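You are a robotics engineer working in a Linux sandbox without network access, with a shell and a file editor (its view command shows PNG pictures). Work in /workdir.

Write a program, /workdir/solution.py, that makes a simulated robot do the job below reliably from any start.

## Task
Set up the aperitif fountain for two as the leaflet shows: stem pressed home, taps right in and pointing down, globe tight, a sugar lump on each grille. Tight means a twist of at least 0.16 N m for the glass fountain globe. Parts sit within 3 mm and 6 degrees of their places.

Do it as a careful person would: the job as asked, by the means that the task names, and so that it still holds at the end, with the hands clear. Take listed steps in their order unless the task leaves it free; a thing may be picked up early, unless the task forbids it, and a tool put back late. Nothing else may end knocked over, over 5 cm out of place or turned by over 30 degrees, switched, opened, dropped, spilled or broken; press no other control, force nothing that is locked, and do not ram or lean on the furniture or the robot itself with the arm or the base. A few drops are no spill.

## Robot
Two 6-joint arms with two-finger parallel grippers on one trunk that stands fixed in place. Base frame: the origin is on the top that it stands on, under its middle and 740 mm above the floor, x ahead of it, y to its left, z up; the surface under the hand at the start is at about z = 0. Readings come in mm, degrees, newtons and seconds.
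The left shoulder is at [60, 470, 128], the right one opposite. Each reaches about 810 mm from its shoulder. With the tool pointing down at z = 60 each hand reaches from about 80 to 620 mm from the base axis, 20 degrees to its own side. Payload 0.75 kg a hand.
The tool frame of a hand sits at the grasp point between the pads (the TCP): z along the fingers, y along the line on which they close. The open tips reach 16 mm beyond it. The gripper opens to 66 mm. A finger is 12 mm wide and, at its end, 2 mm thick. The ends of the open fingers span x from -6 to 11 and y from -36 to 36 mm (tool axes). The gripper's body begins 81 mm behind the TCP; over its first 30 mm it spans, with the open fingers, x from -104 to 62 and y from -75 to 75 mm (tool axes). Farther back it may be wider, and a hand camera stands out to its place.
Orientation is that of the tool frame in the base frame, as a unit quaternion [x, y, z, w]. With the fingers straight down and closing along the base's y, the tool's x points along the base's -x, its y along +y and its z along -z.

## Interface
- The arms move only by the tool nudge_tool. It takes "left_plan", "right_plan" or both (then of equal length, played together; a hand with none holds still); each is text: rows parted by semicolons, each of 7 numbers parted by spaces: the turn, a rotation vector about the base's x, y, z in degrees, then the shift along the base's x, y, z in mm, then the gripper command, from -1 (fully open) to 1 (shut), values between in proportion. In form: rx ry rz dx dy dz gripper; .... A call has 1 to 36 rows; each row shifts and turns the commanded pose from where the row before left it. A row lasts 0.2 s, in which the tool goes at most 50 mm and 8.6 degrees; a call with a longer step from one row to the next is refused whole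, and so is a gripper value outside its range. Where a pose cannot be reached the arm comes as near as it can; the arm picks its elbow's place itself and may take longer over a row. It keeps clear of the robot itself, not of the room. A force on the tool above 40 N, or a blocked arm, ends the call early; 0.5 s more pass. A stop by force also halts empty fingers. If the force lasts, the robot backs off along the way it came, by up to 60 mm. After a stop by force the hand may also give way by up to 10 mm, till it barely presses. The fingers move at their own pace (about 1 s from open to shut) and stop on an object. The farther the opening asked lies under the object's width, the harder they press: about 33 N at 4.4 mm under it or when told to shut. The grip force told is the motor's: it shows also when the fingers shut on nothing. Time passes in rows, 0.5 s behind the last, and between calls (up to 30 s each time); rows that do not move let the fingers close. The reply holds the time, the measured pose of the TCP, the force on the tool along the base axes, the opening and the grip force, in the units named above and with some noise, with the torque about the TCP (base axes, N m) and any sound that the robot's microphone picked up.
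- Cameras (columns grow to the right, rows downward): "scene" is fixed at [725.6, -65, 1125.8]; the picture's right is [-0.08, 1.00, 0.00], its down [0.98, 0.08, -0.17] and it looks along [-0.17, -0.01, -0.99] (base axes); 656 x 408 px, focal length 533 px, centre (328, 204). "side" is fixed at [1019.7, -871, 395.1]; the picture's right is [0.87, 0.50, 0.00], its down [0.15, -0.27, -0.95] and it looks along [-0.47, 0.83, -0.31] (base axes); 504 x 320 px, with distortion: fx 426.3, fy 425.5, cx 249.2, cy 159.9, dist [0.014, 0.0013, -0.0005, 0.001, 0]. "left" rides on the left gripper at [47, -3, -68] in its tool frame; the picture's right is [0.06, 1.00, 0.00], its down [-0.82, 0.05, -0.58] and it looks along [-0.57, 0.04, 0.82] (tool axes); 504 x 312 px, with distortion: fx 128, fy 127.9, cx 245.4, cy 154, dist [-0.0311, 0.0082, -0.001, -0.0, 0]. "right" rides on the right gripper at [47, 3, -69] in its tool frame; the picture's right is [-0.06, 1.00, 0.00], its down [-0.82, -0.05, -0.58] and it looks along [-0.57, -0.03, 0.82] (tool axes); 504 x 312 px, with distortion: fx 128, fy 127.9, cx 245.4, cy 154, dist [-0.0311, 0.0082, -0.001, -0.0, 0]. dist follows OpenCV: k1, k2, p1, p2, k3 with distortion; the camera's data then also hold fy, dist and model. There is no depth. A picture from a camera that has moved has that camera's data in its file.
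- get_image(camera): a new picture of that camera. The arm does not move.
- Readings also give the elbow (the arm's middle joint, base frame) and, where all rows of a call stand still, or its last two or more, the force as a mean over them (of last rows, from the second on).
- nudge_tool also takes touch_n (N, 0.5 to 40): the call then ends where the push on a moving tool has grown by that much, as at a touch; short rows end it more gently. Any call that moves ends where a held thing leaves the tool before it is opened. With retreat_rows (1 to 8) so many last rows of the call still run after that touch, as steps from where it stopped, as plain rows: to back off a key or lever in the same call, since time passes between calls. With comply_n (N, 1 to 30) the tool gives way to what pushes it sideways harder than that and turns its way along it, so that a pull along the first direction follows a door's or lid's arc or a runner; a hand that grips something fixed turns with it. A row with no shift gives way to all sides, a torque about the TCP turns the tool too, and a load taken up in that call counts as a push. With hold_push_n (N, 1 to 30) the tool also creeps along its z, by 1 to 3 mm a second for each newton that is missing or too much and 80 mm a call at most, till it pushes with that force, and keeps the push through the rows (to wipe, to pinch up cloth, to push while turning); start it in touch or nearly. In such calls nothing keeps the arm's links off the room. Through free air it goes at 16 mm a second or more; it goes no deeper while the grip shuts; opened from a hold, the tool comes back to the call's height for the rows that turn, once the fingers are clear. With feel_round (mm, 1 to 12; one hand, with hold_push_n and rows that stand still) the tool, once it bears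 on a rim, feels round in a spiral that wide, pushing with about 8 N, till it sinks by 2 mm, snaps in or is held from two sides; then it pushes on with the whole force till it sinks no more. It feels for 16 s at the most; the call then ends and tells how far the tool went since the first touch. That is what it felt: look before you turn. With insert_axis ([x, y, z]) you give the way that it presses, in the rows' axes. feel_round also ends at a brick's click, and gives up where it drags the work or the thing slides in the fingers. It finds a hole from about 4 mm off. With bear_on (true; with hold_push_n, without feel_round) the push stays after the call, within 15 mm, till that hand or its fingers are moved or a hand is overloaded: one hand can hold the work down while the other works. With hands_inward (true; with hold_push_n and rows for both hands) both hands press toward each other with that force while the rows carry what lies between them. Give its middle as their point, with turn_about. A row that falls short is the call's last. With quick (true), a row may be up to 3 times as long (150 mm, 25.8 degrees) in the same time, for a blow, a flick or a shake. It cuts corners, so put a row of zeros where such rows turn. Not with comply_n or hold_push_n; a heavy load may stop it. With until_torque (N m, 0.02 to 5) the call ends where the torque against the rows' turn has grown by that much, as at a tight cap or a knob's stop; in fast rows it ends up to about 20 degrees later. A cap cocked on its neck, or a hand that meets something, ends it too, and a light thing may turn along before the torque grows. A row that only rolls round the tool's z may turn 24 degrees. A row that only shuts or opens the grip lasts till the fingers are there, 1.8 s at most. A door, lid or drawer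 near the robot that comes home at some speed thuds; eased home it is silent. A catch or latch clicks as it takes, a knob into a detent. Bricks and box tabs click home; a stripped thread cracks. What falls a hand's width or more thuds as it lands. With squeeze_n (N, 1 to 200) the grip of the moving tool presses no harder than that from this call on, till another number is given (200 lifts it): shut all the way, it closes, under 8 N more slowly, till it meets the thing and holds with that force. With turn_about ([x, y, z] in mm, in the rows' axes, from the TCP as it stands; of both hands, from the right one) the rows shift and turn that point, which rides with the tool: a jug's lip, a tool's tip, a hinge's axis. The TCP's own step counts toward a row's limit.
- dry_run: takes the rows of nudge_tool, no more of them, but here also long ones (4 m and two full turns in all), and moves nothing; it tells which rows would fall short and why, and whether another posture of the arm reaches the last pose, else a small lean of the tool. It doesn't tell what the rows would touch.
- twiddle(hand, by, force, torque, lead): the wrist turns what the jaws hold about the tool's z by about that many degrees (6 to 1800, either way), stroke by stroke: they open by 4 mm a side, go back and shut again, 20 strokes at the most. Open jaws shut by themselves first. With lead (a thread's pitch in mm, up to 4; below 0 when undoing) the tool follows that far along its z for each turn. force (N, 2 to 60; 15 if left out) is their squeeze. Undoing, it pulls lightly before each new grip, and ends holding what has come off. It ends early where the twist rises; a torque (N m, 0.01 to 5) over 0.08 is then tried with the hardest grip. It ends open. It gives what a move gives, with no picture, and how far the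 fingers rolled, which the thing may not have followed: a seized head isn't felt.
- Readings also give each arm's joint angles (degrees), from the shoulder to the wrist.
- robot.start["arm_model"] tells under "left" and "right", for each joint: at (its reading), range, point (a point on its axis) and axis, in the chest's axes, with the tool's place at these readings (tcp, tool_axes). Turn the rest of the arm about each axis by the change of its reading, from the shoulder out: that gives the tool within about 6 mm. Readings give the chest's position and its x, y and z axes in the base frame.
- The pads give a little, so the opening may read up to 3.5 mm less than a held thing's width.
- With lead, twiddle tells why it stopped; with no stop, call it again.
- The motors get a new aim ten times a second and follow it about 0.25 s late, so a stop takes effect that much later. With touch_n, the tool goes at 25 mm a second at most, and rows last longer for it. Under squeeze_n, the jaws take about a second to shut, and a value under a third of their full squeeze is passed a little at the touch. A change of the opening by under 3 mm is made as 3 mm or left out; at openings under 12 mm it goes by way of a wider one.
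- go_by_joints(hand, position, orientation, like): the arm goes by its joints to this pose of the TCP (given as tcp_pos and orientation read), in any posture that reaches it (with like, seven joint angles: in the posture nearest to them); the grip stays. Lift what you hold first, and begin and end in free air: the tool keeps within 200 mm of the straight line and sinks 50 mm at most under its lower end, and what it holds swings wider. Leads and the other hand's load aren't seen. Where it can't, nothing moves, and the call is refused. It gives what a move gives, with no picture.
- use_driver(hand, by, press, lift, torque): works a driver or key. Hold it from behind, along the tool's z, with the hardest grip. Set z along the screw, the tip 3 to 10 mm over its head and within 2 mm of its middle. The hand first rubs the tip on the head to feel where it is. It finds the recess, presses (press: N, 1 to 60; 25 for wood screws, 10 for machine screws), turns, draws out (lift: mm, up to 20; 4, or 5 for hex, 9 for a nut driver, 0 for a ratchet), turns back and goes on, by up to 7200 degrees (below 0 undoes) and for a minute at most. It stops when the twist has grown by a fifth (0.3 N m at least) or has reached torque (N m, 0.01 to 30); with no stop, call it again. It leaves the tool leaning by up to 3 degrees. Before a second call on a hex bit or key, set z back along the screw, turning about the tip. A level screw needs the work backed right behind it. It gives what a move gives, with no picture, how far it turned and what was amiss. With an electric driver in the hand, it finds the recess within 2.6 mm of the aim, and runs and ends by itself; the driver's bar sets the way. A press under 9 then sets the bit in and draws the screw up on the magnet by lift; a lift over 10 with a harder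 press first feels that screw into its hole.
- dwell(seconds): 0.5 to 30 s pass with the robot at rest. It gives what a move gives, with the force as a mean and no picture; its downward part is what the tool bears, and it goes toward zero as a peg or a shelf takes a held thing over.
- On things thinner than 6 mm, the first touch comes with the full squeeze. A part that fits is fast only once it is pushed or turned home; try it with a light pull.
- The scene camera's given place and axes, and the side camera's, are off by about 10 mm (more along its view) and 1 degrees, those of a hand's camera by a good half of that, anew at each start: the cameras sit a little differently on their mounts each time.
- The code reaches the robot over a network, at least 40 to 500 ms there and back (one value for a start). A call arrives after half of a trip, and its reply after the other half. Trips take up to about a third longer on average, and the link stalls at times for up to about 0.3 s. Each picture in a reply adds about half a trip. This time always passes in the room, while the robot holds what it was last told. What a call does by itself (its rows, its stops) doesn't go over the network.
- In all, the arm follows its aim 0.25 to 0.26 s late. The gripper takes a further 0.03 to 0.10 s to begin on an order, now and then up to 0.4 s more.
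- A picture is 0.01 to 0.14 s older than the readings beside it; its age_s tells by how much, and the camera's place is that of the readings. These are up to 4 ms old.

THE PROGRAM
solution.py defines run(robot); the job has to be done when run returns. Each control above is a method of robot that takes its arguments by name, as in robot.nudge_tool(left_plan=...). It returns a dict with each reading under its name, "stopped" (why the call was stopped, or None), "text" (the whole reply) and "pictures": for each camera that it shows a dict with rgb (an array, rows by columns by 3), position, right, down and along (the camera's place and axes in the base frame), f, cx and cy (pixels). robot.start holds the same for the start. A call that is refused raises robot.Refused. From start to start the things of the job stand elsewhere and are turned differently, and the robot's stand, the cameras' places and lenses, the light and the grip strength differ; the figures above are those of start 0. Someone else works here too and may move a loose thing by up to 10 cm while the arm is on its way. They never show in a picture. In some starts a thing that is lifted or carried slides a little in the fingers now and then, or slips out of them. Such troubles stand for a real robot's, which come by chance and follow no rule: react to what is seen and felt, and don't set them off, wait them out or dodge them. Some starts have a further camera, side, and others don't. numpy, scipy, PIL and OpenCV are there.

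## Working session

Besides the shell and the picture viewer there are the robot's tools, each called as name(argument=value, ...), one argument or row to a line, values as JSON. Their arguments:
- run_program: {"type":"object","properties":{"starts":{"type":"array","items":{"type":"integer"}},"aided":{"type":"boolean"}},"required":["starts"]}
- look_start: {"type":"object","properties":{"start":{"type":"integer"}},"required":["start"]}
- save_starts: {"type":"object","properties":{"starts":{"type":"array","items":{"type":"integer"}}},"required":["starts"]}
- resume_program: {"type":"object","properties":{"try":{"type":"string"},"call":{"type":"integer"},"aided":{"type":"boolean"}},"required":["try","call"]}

Start 0 reads:
t: 0.0
left_tcp_pos: [345.0, 80.5, 218.0]
left_orientation: [0.0, 1.0, 0.005, -0.003]
left_contact_force: [-0.2, 0.3, -0.1]
left_ft_torque: [0.01, 0.01, -0.01]
left_finger_gap: 66.1
left_gripper_force: 0.0
left_joint angles: [53.9, 27.1, 0.0, 53.4, -0.1, 100.3, 53.8]
left_elbow: [172.1, 317.0, 367.9]
right_tcp_pos: [367.9, -199.6, 218.8]
right_orientation: [-0.001, 1.0, -0.004, -0.004]
right_contact_force: [0.9, 0.5, 1.1]
right_ft_torque: [-0.03, 0.0, -0.01]
right_finger_gap: 66.1
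right_gripper_force: 0.0
right_joint angles: [41.3, 10.3, 0.0, 78.6, 0.0, 91.9, 41.2]
right_elbow: [144.1, -396.1, 412.9]
chest position: [-0.1, 0.0, 127.9]
chest axes: [[1.0, 0.0004, 0.0], [-0.0004, 1.0, 0.0], [0.0, 0.0, 1.0]]
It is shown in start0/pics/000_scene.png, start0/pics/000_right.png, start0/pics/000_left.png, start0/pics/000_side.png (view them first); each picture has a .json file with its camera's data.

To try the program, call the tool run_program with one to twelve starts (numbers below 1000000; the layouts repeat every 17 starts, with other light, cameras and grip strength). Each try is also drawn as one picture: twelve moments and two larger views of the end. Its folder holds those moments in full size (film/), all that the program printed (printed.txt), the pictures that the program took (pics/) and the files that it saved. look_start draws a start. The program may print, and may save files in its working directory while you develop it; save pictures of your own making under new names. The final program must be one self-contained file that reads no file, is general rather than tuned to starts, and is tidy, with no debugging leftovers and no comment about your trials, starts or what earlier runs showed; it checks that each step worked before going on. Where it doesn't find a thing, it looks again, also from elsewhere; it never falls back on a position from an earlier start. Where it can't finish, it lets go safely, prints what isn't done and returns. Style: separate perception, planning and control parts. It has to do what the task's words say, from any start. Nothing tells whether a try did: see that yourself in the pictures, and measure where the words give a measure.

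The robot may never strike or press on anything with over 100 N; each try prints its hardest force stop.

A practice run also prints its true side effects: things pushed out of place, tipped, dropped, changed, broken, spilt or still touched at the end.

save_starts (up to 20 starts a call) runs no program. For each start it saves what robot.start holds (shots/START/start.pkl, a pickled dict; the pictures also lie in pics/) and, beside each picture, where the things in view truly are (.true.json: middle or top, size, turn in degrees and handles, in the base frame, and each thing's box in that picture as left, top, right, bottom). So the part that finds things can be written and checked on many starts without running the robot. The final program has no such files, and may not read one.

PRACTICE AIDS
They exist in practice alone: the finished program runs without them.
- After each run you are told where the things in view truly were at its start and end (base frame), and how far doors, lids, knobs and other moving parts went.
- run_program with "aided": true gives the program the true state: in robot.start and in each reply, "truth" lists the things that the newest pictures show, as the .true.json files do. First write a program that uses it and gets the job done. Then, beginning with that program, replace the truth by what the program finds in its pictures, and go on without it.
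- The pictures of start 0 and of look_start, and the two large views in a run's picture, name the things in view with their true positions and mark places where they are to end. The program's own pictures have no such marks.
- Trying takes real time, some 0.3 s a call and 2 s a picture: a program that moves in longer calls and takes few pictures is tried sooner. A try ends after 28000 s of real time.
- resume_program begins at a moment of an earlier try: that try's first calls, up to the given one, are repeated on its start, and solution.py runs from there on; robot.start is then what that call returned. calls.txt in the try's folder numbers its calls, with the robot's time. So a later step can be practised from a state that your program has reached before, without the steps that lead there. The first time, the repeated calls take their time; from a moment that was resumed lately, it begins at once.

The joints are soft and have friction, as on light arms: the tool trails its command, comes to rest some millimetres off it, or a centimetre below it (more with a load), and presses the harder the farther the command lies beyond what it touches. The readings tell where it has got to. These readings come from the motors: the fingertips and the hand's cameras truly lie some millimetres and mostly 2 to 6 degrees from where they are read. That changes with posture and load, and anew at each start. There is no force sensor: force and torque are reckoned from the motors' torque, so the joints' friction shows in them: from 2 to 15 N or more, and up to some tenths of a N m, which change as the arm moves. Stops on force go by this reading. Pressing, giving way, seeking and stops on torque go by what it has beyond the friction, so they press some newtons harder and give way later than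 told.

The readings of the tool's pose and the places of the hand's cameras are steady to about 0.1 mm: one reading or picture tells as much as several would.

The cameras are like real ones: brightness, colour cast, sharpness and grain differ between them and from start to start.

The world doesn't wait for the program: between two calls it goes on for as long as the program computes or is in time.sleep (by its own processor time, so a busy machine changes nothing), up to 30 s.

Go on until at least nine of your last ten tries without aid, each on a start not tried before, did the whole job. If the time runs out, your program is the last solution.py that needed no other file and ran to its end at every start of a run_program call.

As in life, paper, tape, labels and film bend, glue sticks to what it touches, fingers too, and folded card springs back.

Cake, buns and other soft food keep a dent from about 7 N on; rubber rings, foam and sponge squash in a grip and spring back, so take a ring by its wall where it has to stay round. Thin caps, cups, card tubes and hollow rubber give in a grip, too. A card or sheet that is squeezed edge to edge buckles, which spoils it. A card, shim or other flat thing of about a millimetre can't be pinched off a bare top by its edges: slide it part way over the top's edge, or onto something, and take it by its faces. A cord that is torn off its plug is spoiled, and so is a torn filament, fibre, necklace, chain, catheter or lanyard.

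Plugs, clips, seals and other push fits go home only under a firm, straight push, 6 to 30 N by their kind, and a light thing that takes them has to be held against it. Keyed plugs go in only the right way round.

```bash
cd /workdir; ls -laR . | head -50; cat start0/pics/*.json; nproc; free -g; python3 -c "import cv2, scipy, numpy; print(cv2.__version__, scipy.__version__, numpy.__version__)"; pip list 2>/dev/null
```

```text
.:
total 16
drwxr-xr-x  4 agent agent 4096 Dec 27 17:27 .
drwxr-xr-x 22 root  root  4096 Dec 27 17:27 ..
drwxr-xr-x  2 agent agent 4096 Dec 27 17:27 pics
drwxr-xr-x  3 agent agent 4096 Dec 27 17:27 start0

./pics:
total 8
drwxr-xr-x 2 agent agent 4096 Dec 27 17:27 .
drwxr-xr-x 4 agent agent 4096 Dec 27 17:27 ..

./start0:
total 12
drwxr-xr-x 3 agent agent 4096 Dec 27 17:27 .
drwxr-xr-x 4 agent agent 4096 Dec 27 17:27 ..
drwxr-xr-x 2 agent agent 4096 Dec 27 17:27 pics

./start0/pics:
total 1216
drwxr-xr-x 2 agent agent   4096 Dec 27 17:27 .
drwxr-xr-x 3 agent agent   4096 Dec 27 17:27 ..
-rw-r--r-- 1 agent agent    269 Jan  1  1970 000_left.json
-rw-r--r-- 1 agent agent 252709 Jan  1  1970 000_left.png
-rw-r--r-- 1 agent agent    274 Jan  1  1970 000_right.json
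-rw-r--r-- 1 agent agent 223558 Jan  1  1970 000_right.png
-rw-r--r-- 1 agent agent    193 Jan  1  1970 000_scene.json
-rw-r--r-- 1 agent agent 433109 Jan  1  1970 000_scene.png
-rw-r--r-- 1 agent agent    270 Jan  1  1970 000_side.json
-rw-r--r-- 1 agent agent 304176 Jan  1  1970 000_side.png
{"position": [299.2, 77.9, 287.0], "right": [-0.059, 0.9981, 0.0125], "down": [0.8204, 0.0413, 0.5702], "along": [0.5687, 0.0439, -0.8214], "f": 128.0, "cx": 245.4, "cy": 154.0, "fy": 127.9, "dist": [-0.0311, 0.0082, -0.001, -0.0, 0], "model": "radial", "age_s": 0.106}{"position": [322.4, -195.2, 288.1], "right": [0.0594, 0.9982, -0.0082], "down": [0.8217, -0.0442, 0.5681], "along": [0.5667, -0.0405, -0.8229], "f": 128.0, "cx": 245.4, "cy": 154.0, "fy": 127.9, "dist": [-0.0311, 0.0082, -0.001, -0.0, 0], "model": "radial", "age_s": 0.105}{"position": [725.6, -65.0, 1125.8], "right": [-0.083, 0.9966, 0.0], "down": [0.9828, 0.0818, -0.1658], "along": [-0.1652, -0.0138, -0.9862], "f": 533.0, "cx": 328.0, "cy": 204.0, "age_s": 0.1}{"position": [1019.7, -871.0, 395.1], "right": [0.8686, 0.4955, 0.0], "down": [0.1541, -0.2701, -0.9504], "along": [-0.471, 0.8255, -0.311], "f": 426.3, "cx": 249.2, "cy": 159.9, "fy": 425.5, "dist": [0.014, 0.0013, -0.0005, 0.001, 0], "model": "radial", "age_s": 0.098}2
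               total        used        free      shared  buff/cache   available
Mem:               3           0           3           0           0           3
Swap:              0           0           0
4.12.0 1.16.1 2.3.5
```

View /workdir/start0/pics/000_scene.png

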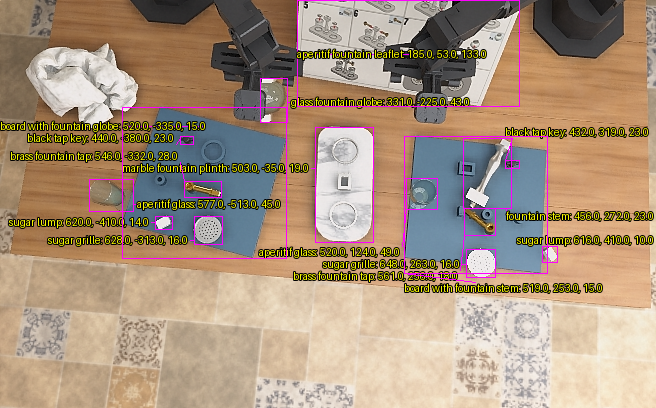

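View /workdir/start0/pics/000_right.png

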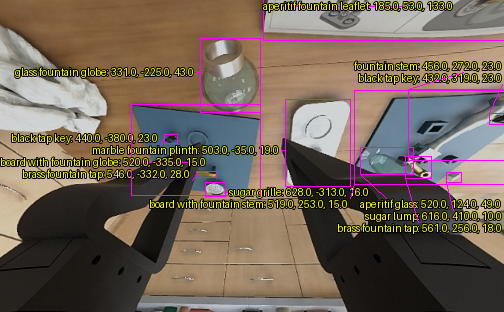

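View /workdir/start0/pics/000_left.png

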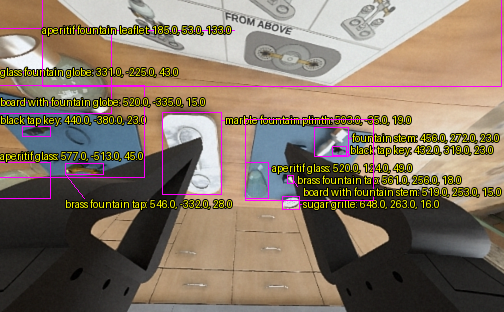

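View /workdir/start0/pics/000_side.png

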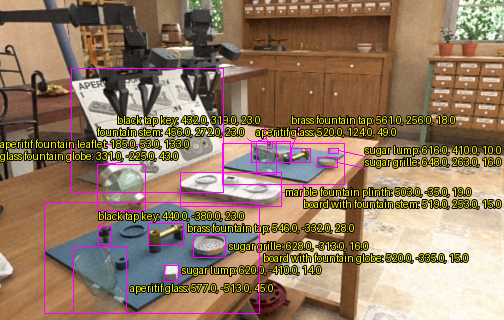

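save_starts(
  starts=[0,1,2,3,4,5,6,7,8,9,10,11,12,13,14,15,16],
)

```text
shots/0: start.pkl, pics/000_scene.true.json, pics/000_right.true.json, pics/000_left.true.json, pics/000_side.true.json
shots/1: start.pkl, pics/000_scene.true.json, pics/000_right.true.json, pics/000_left.true.json, pics/000_side.true.json
shots/2: start.pkl, pics/000_scene.true.json, pics/000_right.true.json, pics/000_left.true.json, pics/000_side.true.json
shots/3: start.pkl, pics/000_scene.true.json, pics/000_right.true.json, pics/000_left.true.json, pics/000_side.true.json
shots/4: start.pkl, pics/000_scene.true.json, pics/000_right.true.json, pics/000_left.true.json, pics/000_side.true.json
shots/5: start.pkl, pics/000_scene.true.json, pics/000_right.true.json, pics/000_left.true.json, pics/000_side.true.json
shots/6: start.pkl, pics/000_scene.true.json, pics/000_right.true.json, pics/000_left.true.json, pics/000_side.true.json
shots/7: start.pkl, pics/000_scene.true.json, pics/000_right.true.json, pics/000_left.true.json, pics/000_side.true.json
shots/8: start.pkl, pics/000_scene.true.json, pics/000_right.true.json, pics/000_left.true.json, pics/000_side.true.json
shots/9: start.pkl, pics/000_scene.true.json, pics/000_right.true.json, pics/000_left.true.json, pics/000_side.true.json
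shots/10: start.pkl, pics/000_scene.true.json, pics/000_right.true.json, pics/000_left.true.json, pics/000_side.true.json
shots/11: start.pkl, pics/000_scene.true.json, pics/000_right.true.json, pics/000_left.true.json, pics/000_side.true.json
shots/12: start.pkl, pics/000_scene.true.json, pics/000_right.true.json, pics/000_left.true.json, pics/000_side.true.json
shots/13: start.pkl, pics/000_scene.true.json, pics/000_right.true.json, pics/000_left.true.json, pics/000_side.true.json
shots/14: start.pkl, pics/000_scene.true.json, pics/000_right.true.json, pics/000_left.true.json, pics/000_side.true.json
shots/15: start.pkl, pics/000_scene.true.json, pics/000_right.true.json, pics/000_left.true.json, pics/000_side.true.json
shots/16: start.pkl, pics/000_scene.true.json, pics/000_right.true.json, pics/000_left.true.json, pics/000_side.true.json
```

```bash
cd /workdir; ls -R shots | head -40; cat shots/0/pics/*scene*.true.json; python3 -V; python3 -c "
import importlib
for m in ['matplotlib','torch','sklearn','skimage','numba','mujoco','PIL']:
    try:
        importlib.import_module(m); print(m,'ok')
    except Exception as e: print(m,'no')
"; which gcc g++
```

```text
shots:
0
1
10
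11
12
13
14
15
16
2
3
4
5
6
7
8
9

shots/0:
pics
start.pkl

shots/0/pics:
000_left.json
000_left.png
000_left.true.json
000_right.json
000_right.png
000_right.true.json
000_scene.json
000_scene.png
000_scene.true.json
000_side.json
000_side.png
000_side.true.json

shots/1:
pics
start.pkl
{"time_s": 0.0, "things": [{"name": "marble fountain plinth", "centre": [503.0, -35.0, 19.0], "size": [250.0, 120.0, 38.0], "yaw": 3.0, "tilt": 0, "foot_top_z": [0.0, 38.0], "box": [315, 127, 373, 242]}, {"name": "aperitif glass", "centre": [577.0, -513.0, 45.0], "size": [52.0, 52.0, 82.0], "yaw": -8.0, "tilt": 14, "foot_top_z": [-1.0, 91.0], "box": [89, 179, 133, 211]}, {"name": "sugar grille", "centre": [628.0, -313.0, 16.0], "size": [58.0, 58.0, 16.0], "yaw": 164.0, "tilt": 0, "foot_top_z": [8.0, 24.0], "box": [194, 216, 222, 244]}, {"name": "sugar lump", "centre": [620.0, -410.0, 14.0], "size": [27.0, 18.0, 12.0], "yaw": 123.0, "tilt": 0, "foot_top_z": [8.0, 20.0], "box": [155, 216, 172, 229]}, {"name": "brass fountain tap", "centre": [546.0, -332.0, 28.0], "size": [76.0, 20.0, 33.0], "yaw": -100.0, "tilt": 1, "foot_top_z": [10.0, 45.0], "box": [184, 181, 221, 197]}, {"name": "black tap key", "centre": [440.0, -380.0, 23.0], "size": [28.0, 16.0, 30.0], "yaw": -89.0, "tilt": 0, "foot_top_z": [8.0, 38.0], "box": [180, 136, 193, 144]}, {"name": "aperitif glass", "centre": [520.0, 124.0, 49.0], "size": [52.0, 52.0, 82.0], "yaw": 52.0, "tilt": 0, "foot_top_z": [8.0, 90.0], "box": [406, 178, 437, 209]}, {"name": "sugar grille", "centre": [648.0, 263.0, 16.0], "size": [58.0, 58.0, 16.0], "yaw": 133.0, "tilt": 0, "foot_top_z": [8.0, 24.0], "box": [466, 249, 495, 277]}, {"name": "sugar lump", "centre": [616.0, 410.0, 10.0], "size": [27.0, 18.0, 12.0], "yaw": 39.0, "tilt": 16, "foot_top_z": [0.0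, 20.0], "box": [542, 246, 557, 262]}, {"name": "brass fountain tap", "centre": [561.0, 256.0, 18.0], "size": [76.0, 20.0, 33.0], "yaw": 51.0, "tilt": 15, "foot_top_z": [-8.0, 43.0], "box": [464, 208, 495, 235]}, {"name": "black tap key", "centre": [432.0, 319.0, 23.0], "size": [28.0, 16.0, 30.0], "yaw": 96.0, "tilt": 0, "foot_top_z": [8.0, 38.0], "box": [505, 160, 519, 168]}, {"name": "fountain stem", "centre": [456.0, 272.0, 23.0], "size": [44.0, 34.0, 167.0], "yaw": 65.0, "tilt": 92, "foot_top_z": [4.0, 43.0], "box": [463, 138, 511, 208]}, {"name": "glass fountain globe", "centre": [331.0, -225.0, 43.0], "size": [97.0, 98.0, 104.0], "yaw": -145.0, "tilt": 55, "foot_top_z": [-38.0, 124.0], "box": [260, 78, 287, 122]}, {"name": "aperitif fountain leaflet", "centre": [185.0, 53.0, 133.0], "size": [420.0, 193.0, 265.0], "yaw": 85.0, "tilt": 0, "foot_top_z": [0.0, 265.0], "box": [297, 0, 519, 106]}, {"name": "board with fountain globe", "centre": [520.0, -335.0, 15.0], "size": [290.0, 270.0, 30.0], "yaw": 80.0, "tilt": 0, "foot_top_z": [0.0, 30.0], "box": [122, 107, 286, 258]}, {"name": "board with fountain stem", "centre": [519.0, 253.0, 15.0], "size": [290.0, 270.0, 30.0], "yaw": 88.0, "tilt": 0, "foot_top_z": [0.0, 30.0], "box": [404, 136, 547, 273]}]}Python 3.13.15
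matplotlib no
torch no
sklearn no
skimage no
numba no
mujoco ok
PIL okwhich: no gcc in (/usr/local/sbin:/usr/local/bin:/usr/sbin:/usr/bin:/sbin:/bin)
which: no g++ in (/usr/local/sbin:/usr/local/bin:/usr/sbin:/usr/bin:/sbin:/bin)
```

```bash
cd /workdir; cat > tools_show.py <<'EOF'
import json,sys
for s in range(17):
    d=json.load(open(f'shots/{s}/pics/000_scene.true.json'))
    print('---',s)
    for t in d['things']:
        print('  %-28s'%t['name'],t['centre'],t['size'],'yaw',t['yaw'],'tilt',t['tilt'],t['foot_top_z'], {k:v for k,v in t.items() if k not in('name','centre','size','yaw','tilt','foot_top_z','box')})
EOF
python3 tools_show.py | head -120; python3 -c "
import pickle
d=pickle.load(open('shots/0/start.pkl','rb'))
for k,v in d.items():
    if k!='pictures': print(k,':',v)
for k,v in d['pictures'].items(): print(k,{a:(b if a!='rgb' else b.shape) for a,b in v.items()})
"
```

```text
--- 0
  marble fountain plinth       [503.0, -35.0, 19.0] [250.0, 120.0, 38.0] yaw 3.0 tilt 0 [0.0, 38.0] {}
  aperitif glass               [577.0, -513.0, 45.0] [52.0, 52.0, 82.0] yaw -8.0 tilt 14 [-1.0, 91.0] {}
  sugar grille                 [628.0, -313.0, 16.0] [58.0, 58.0, 16.0] yaw 164.0 tilt 0 [8.0, 24.0] {}
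  sugar lump                   [620.0, -410.0, 14.0] [27.0, 18.0, 12.0] yaw 123.0 tilt 0 [8.0, 20.0] {}
  brass fountain tap           [546.0, -332.0, 28.0] [76.0, 20.0, 33.0] yaw -100.0 tilt 1 [10.0, 45.0] {}
  black tap key                [440.0, -380.0, 23.0] [28.0, 16.0, 30.0] yaw -89.0 tilt 0 [8.0, 38.0] {}
  aperitif glass               [520.0, 124.0, 49.0] [52.0, 52.0, 82.0] yaw 52.0 tilt 0 [8.0, 90.0] {}
  sugar grille                 [648.0, 263.0, 16.0] [58.0, 58.0, 16.0] yaw 133.0 tilt 0 [8.0, 24.0] {}
  sugar lump                   [616.0, 410.0, 10.0] [27.0, 18.0, 12.0] yaw 39.0 tilt 16 [0.0, 20.0] {}
  brass fountain tap           [561.0, 256.0, 18.0] [76.0, 20.0, 33.0] yaw 51.0 tilt 15 [-8.0, 43.0] {}
  black tap key                [432.0, 319.0, 23.0] [28.0, 16.0, 30.0] yaw 96.0 tilt 0 [8.0, 38.0] {}
  fountain stem                [456.0, 272.0, 23.0] [44.0, 34.0, 167.0] yaw 65.0 tilt 92 [4.0, 43.0] {}
  glass fountain globe         [331.0, -225.0, 43.0] [97.0, 98.0, 104.0] yaw -145.0 tilt 55 [-38.0, 124.0] {}
  aperitif fountain leaflet    [185.0, 53.0, 133.0] [420.0, 193.0, 265.0] yaw 85.0 tilt 0 [0.0, 265.0] {}
  board with fountain globe    [520.0, -335.0, 15.0] [290.0, 270.0, 30.0] yaw 80.0 tilt 0 [0.0, 30.0] {}
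  board with fountain stem     [519.0, 253.0, 15.0] [290.0, 270.0, 30.0] yaw 88.0 tilt 0 [0.0, 30.0] {}
--- 1
  marble fountain plinth       [471.0, -81.0, 19.0] [250.0, 120.0, 38.0] yaw -163.0 tilt 0 [0.0, 38.0] {}
  aperitif glass               [643.0, -234.0, 49.0] [52.0, 52.0, 82.0] yaw 56.0 tilt 0 [8.0, 90.0] {}
  sugar grille                 [654.0, -476.0, 16.0] [58.0, 58.0, 16.0] yaw 126.0 tilt 0 [8.0, 24.0] {}
  sugar lump                   [573.0, -494.0, 14.0] [27.0, 18.0, 12.0] yaw 40.0 tilt 0 [8.0, 20.0] {}
  brass fountain tap           [545.0, -421.0, 18.0] [76.0, 20.0, 33.0] yaw -175.0 tilt 15 [-8.0, 43.0] {}
  black tap key                [409.0, -442.0, 23.0] [28.0, 16.0, 30.0] yaw -176.0 tilt 0 [8.0, 38.0] {}
  aperitif glass               [662.0, 139.0, 46.0] [52.0, 52.0, 82.0] yaw -93.0 tilt 15 [-1.0, 93.0] {}
  sugar grille                 [595.0, 298.0, 16.0] [58.0, 58.0, 16.0] yaw 170.0 tilt 0 [8.0, 24.0] {}
  sugar lump                   [633.0, 357.0, 14.0] [27.0, 18.0, 12.0] yaw -133.0 tilt 0 [8.0, 20.0] {}
  brass fountain tap           [524.0, 248.0, 18.0] [76.0, 20.0, 33.0] yaw 93.0 tilt 15 [-8.0, 43.0] {}
  black tap key                [587.0, 366.0, 23.0] [28.0, 16.0, 30.0] yaw -85.0 tilt 0 [8.0, 38.0] {}
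  fountain stem                [402.0, 153.0, 20.0] [44.0, 34.0, 167.0] yaw -179.0 tilt 89 [2.0, 39.0] {}
  glass fountain globe         [468.0, -272.0, 60.0] [97.0, 98.0, 104.0] yaw 168.0 tilt 0 [8.0, 112.0] {}
  aperitif fountain leaflet    [184.0, -23.0, 133.0] [420.0, 193.0, 265.0] yaw 96.0 tilt 0 [0.0, 265.0] {}
  board with fountain stem     [524.0, 253.0, 15.0] [290.0, 270.0, 30.0] yaw 82.0 tilt 0 [0.0, 30.0] {}
  board with fountain globe    [526.0, -360.0, 15.0] [290.0, 270.0, 30.0] yaw 91.0 tilt 0 [0.0, 30.0] {}
--- 2
  marble fountain plinth       [533.0, -24.0, 19.0] [250.0, 120.0, 38.0] yaw -144.0 tilt 0 [0.0, 38.0] {}
  aperitif glass               [542.0, -211.0, 49.0] [52.0, 52.0, 82.0] yaw 144.0 tilt 0 [8.0, 90.0] {}
  sugar grille                 [641.0, -307.0, 16.0] [58.0, 58.0, 16.0] yaw -99.0 tilt 0 [8.0, 24.0] {}
  sugar lump                   [580.0, -426.0, 14.0] [27.0, 18.0, 12.0] yaw 151.0 tilt 0 [8.0, 20.0] {}
  brass fountain tap           [557.0, -352.0, 18.0] [76.0, 20.0, 33.0] yaw 135.0 tilt 15 [-8.0, 43.0] {}
  black tap key                [493.0, -433.0, 23.0] [28.0, 16.0, 30.0] yaw -171.0 tilt 0 [8.0, 38.0] {}
  aperitif glass               [605.0, 466.0, 46.0] [52.0, 52.0, 82.0] yaw -137.0 tilt 17 [-4.0, 96.0] {}
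  sugar grille                 [605.0, 276.0, 16.0] [58.0, 58.0, 16.0] yaw 3.0 tilt 0 [8.0, 24.0] {}
  sugar lump                   [607.0, 390.0, 14.0] [27.0, 18.0, 12.0] yaw 90.0 tilt 0 [8.0, 20.0] {}
  brass fountain tap           [462.0, 368.0, 18.0] [76.0, 20.0, 33.0] yaw -58.0 tilt 15 [-8.0, 43.0] {}
  black tap key                [660.0, 359.0, 15.0] [28.0, 16.0, 30.0] yaw 16.0 tilt 0 [0.0, 30.0] {}
  fountain stem                [361.0, 328.0, 19.0] [44.0, 34.0, 167.0] yaw -93.0 tilt 95 [-5.0, 44.0] {}
  glass fountain globe         [412.0, -268.0, 60.0] [97.0, 98.0, 104.0] yaw 82.0 tilt 0 [8.0, 112.0] {}
  aperitif fountain leaflet    [167.0, -105.0, 133.0] [420.0, 193.0, 265.0] yaw 88.0 tilt 0 [0.0, 265.0] {}
  board with fountain globe    [537.0, -311.0, 15.0] [290.0, 270.0, 30.0] yaw 90.0 tilt 0 [0.0, 30.0] {}
--- 3
  marble fountain plinth       [447.0, 36.0, 19.0] [250.0, 120.0, 38.0] yaw -12.0 tilt 0 [0.0, 38.0] {}
  aperitif glass               [512.0, -185.0, 49.0] [52.0, 52.0, 82.0] yaw 60.0 tilt 0 [8.0, 90.0] {}
  sugar grille                 [639.0, -171.0, 16.0] [58.0, 58.0, 16.0] yaw 79.0 tilt 0 [8.0, 24.0] {}
  sugar lump                   [595.0, -369.0, 14.0] [27.0, 18.0, 12.0] yaw 131.0 tilt 0 [8.0, 20.0] {}
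  brass fountain tap           [537.0, -297.0, 28.0] [76.0, 20.0, 33.0] yaw -90.0 tilt 1 [10.0, 45.0] {}
  black tap key                [516.0, -478.0, 8.0] [28.0, 16.0, 30.0] yaw -10.0 tilt 96 [-4.0, 20.0] {}
  aperitif glass               [493.0, 183.0, 49.0] [52.0, 52.0, 82.0] yaw 4.0 tilt 0 [8.0, 90.0] {}
  sugar grille                 [618.0, 289.0, 16.0] [58.0, 58.0, 16.0] yaw 176.0 tilt 0 [8.0, 24.0] {}
  sugar lump                   [589.0, 454.0, 11.0] [27.0, 18.0, 12.0] yaw 140.0 tilt 22 [0.0, 23.0] {}
  brass fountain tap           [484.0, 411.0, 18.0] [76.0, 20.0, 33.0] yaw -60.0 tilt 15 [-8.0, 43.0] {}
  black tap key                [577.0, 334.0, 16.0] [28.0, 16.0, 30.0] yaw 103.0 tilt 96 [4.0, 28.0] {}
  fountain stem                [404.0, 315.0, 20.0] [44.0, 34.0, 167.0] yaw 100.0 tilt 89 [2.0, 39.0] {}
  glass fountain globe         [391.0, -180.0, 60.0] [97.0, 98.0, 104.0] yaw 124.0 tilt 0 [8.0, 112.0] {}
stopped : None
text : t: 0.0
left_tcp_pos: [345.0, 80.5, 218.0]
left_orientation: [0.0, 1.0, 0.005, -0.003]
left_contact_force: [-0.2, 0.3, -0.1]
left_ft_torque: [0.01, 0.01, -0.01]
left_finger_gap: 66.1
left_gripper_force: 0.0
left_joint angles: [53.9, 27.1, 0.0, 53.4, -0.1, 100.3, 53.8]
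left_elbow: [172.1, 317.0, 367.9]
right_tcp_pos: [367.9, -199.6, 218.8]
right_orientation: [-0.001, 1.0, -0.004, -0.004]
right_contact_force: [0.9, 0.5, 1.1]
right_ft_torque: [-0.03, 0.0, -0.01]
right_finger_gap: 66.1
right_gripper_force: 0.0
right_joint angles: [41.3, 10.3, 0.0, 78.6, 0.0, 91.9, 41.2]
right_elbow: [144.1, -396.1, 412.9]
chest position: [-0.1, 0.0, 127.9]
chest axes: [[1.0, 0.0004, 0.0], [-0.0004, 1.0, 0.0], [0.0, 0.0, 1.0]]
t : 0.0
left_tcp_pos : [345.0, 80.5, 218.0]
left_orientation : [0.0, 1.0, 0.005, -0.003]
left_contact_force : [-0.2, 0.3, -0.1]
left_ft_torque : [0.01, 0.01, -0.01]
left_finger_gap : 66.1
left_gripper_force : 0.0
left_joint angles : [53.9, 27.1, 0.0, 53.4, -0.1, 100.3, 53.8]
left_elbow : [172.1, 317.0, 367.9]
right_tcp_pos : [367.9, -199.6, 218.8]
right_orientation : [-0.001, 1.0, -0.004, -0.004]
right_contact_force : [0.9, 0.5, 1.1]
right_ft_torque : [-0.03, 0.0, -0.01]
right_finger_gap : 66.1
right_gripper_force : 0.0
right_joint angles : [41.3, 10.3, 0.0, 78.6, 0.0, 91.9, 41.2]
right_elbow : [144.1, -396.1, 412.9]
chest position : [-0.1, 0.0, 127.9]
chest axes : [[1.0, 0.0004, 0.0], [-0.0004, 1.0, 0.0], [0.0, 0.0, 1.0]]
arm_model : {'left': {'at': [53.86, 27.07, 0.0, 53.41, -0.06, 100.28, 53.79], 'range': [[-175.0, 175.0], [-104.0, 70.0], [0.0, 0.0], [2.0, 178.0], [-175.0, 175.0], [-105.0, 126.0], [-175.0, 175.0]], 'point': [[60.0, 470.0, -48.0], [60.0, 470.0, 0.0], [60.0, 470.0, 0.0], [171.8, 316.9, 240.1], [288.1, 157.6, 273.2], [346.2, 78.0, 289.7], [345.5, 79.2, 185.0]], 'axis': [[0.0, 0.0, -1.0], [0.8076, 0.5897, 0.0], [0.0, 0.0, 0.0], [0.8076, 0.5897, 0.0], [-0.5816, 0.7965, -0.1655], [0.8075, 0.5898, 0.001], [0.007, -0.0113, 0.9999]], 'slides': [False, False, False, False, False, False, False], 'tcp': [344.9, 80.2, 90.0], 'tool_axes':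 [[-1.0, 0.0003, 0.0062], [0.0003, 0.9999, 0.0113], [-0.0062, 0.0113, -0.9999]]}, 'right': {'at': [41.29, 10.27, 0.0, 78.6, -0.03, 91.87, 41.19], 'range': [[-175.0, 175.0], [-104.0, 70.0], [0.0, 0.0], [2.0, 178.0], [-175.0, 175.0], [-105.0, 126.0], [-175.0, 175.0]], 'point': [[60.0, -470.0, -48.0], [60.0, -470.0, 0.0], [60.0, -470.0, 0.0], [144.2, -396.0, 284.6], [294.4, -264.1, 288.6], [369.6, -198.1, 290.6], [368.6, -199.0, 185.8]], 'axis': [[0.0, 0.0, 1.0], [-0.6599, 0.7513, 0.0], [0.0, 0.0, 0.0], [-0.6599, 0.7513, 0.0], [0.7512, 0.6598, 0.0198], [-0.6599, 0.7514, -0.0004], [-0.0093, -0.0088, -0.9999]], 'slides': [False, False, False, False, False, False, False], 'tcp': [367.8, -199.9, 90.8], 'tool_axes': [[-1.0, -0.0009, 0.0086], [-0.001, 1.0, -0.0088], [-0.0086, -0.0088, -0.9999]]}}
scene {'position': array([ 725.6,  -65. , 1125.8]), 'right': array([-0.083 ,  0.9966,  0.    ]), 'down': array([ 0.9828,  0.0818, -0.1658]), 'along': array([-0.1652, -0.0138, -0.9862]), 'f': 533.0, 'cx': 328.0, 'cy': 204.0, 'age_s': 0.1, 'rgb': (408, 656, 3)}
right {'position': array([ 322.4, -195.2,  288.1]), 'right': array([ 0.0594,  0.9982, -0.0082]), 'down': array([ 0.8217, -0.0442,  0.5681]), 'along': array([ 0.5667, -0.0405, -0.8229]), 'f': 128.0, 'cx': 245.4, 'cy': 154.0, 'fy': 127.9, 'dist': array([-0.0311,  0.0082, -0.001 , -0.    ,  0.    ]), 'model': 'radial', 'age_s': 0.105, 'rgb': (312, 504, 3)}
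left {'position': array([299.2,  77.9, 287. ]), 'right': array([-0.059 ,  0.9981,  0.0125]), 'down': array([0.8204, 0.0413, 0.5702]), 'along': array([ 0.5687,  0.0439, -0.8214]), 'f': 128.0, 'cx': 245.4, 'cy': 154.0, 'fy': 127.9, 'dist': array([-0.0311,  0.0082, -0.001 , -0.    ,  0.    ]), 'model': 'radial', 'age_s': 0.106, 'rgb': (312, 504, 3)}
side {'position': array([1019.7, -871. ,  395.1]), 'right': array([0.8686, 0.4955, 0.    ]), 'down': array([ 0.1541, -0.2701, -0.9504]), 'along': array([-0.471 ,  0.8255, -0.311 ]), 'f': 426.3, 'cx': 249.2, 'cy': 159.9, 'fy': 425.5, 'dist': array([ 0.014 ,  0.0013, -0.0005,  0.001 ,  0.    ]), 'model': 'radial', 'age_s': 0.098, 'rgb': (320, 504, 3)}Traceback (most recent call last):
  File "/workdir/tools_show.py", line 6, in <module>
    print('  %-28s'%t['name'],t['centre'],t['size'],'yaw',t['yaw'],'tilt',t['tilt'],t['foot_top_z'], {k:v for k,v in t.items() if k not in('name','centre','size','yaw','tilt','foot_top_z','box')})
                                          ~^^^^^^^^
KeyError: 'size'
```

```bash
cd /workdir; mkdir -p v; python3 -c "
import cv2,numpy as np
for c in ['scene','side','left','right']:
    im=cv2.imread(f'shots/0/pics/000_{c}.png'); cv2.imwrite(f'v/s0_{c}.png',cv2.resize(im,None,fx=2.5,fy=2.5,interpolation=cv2.INTER_CUBIC))
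"
```

```text
(no output)
```

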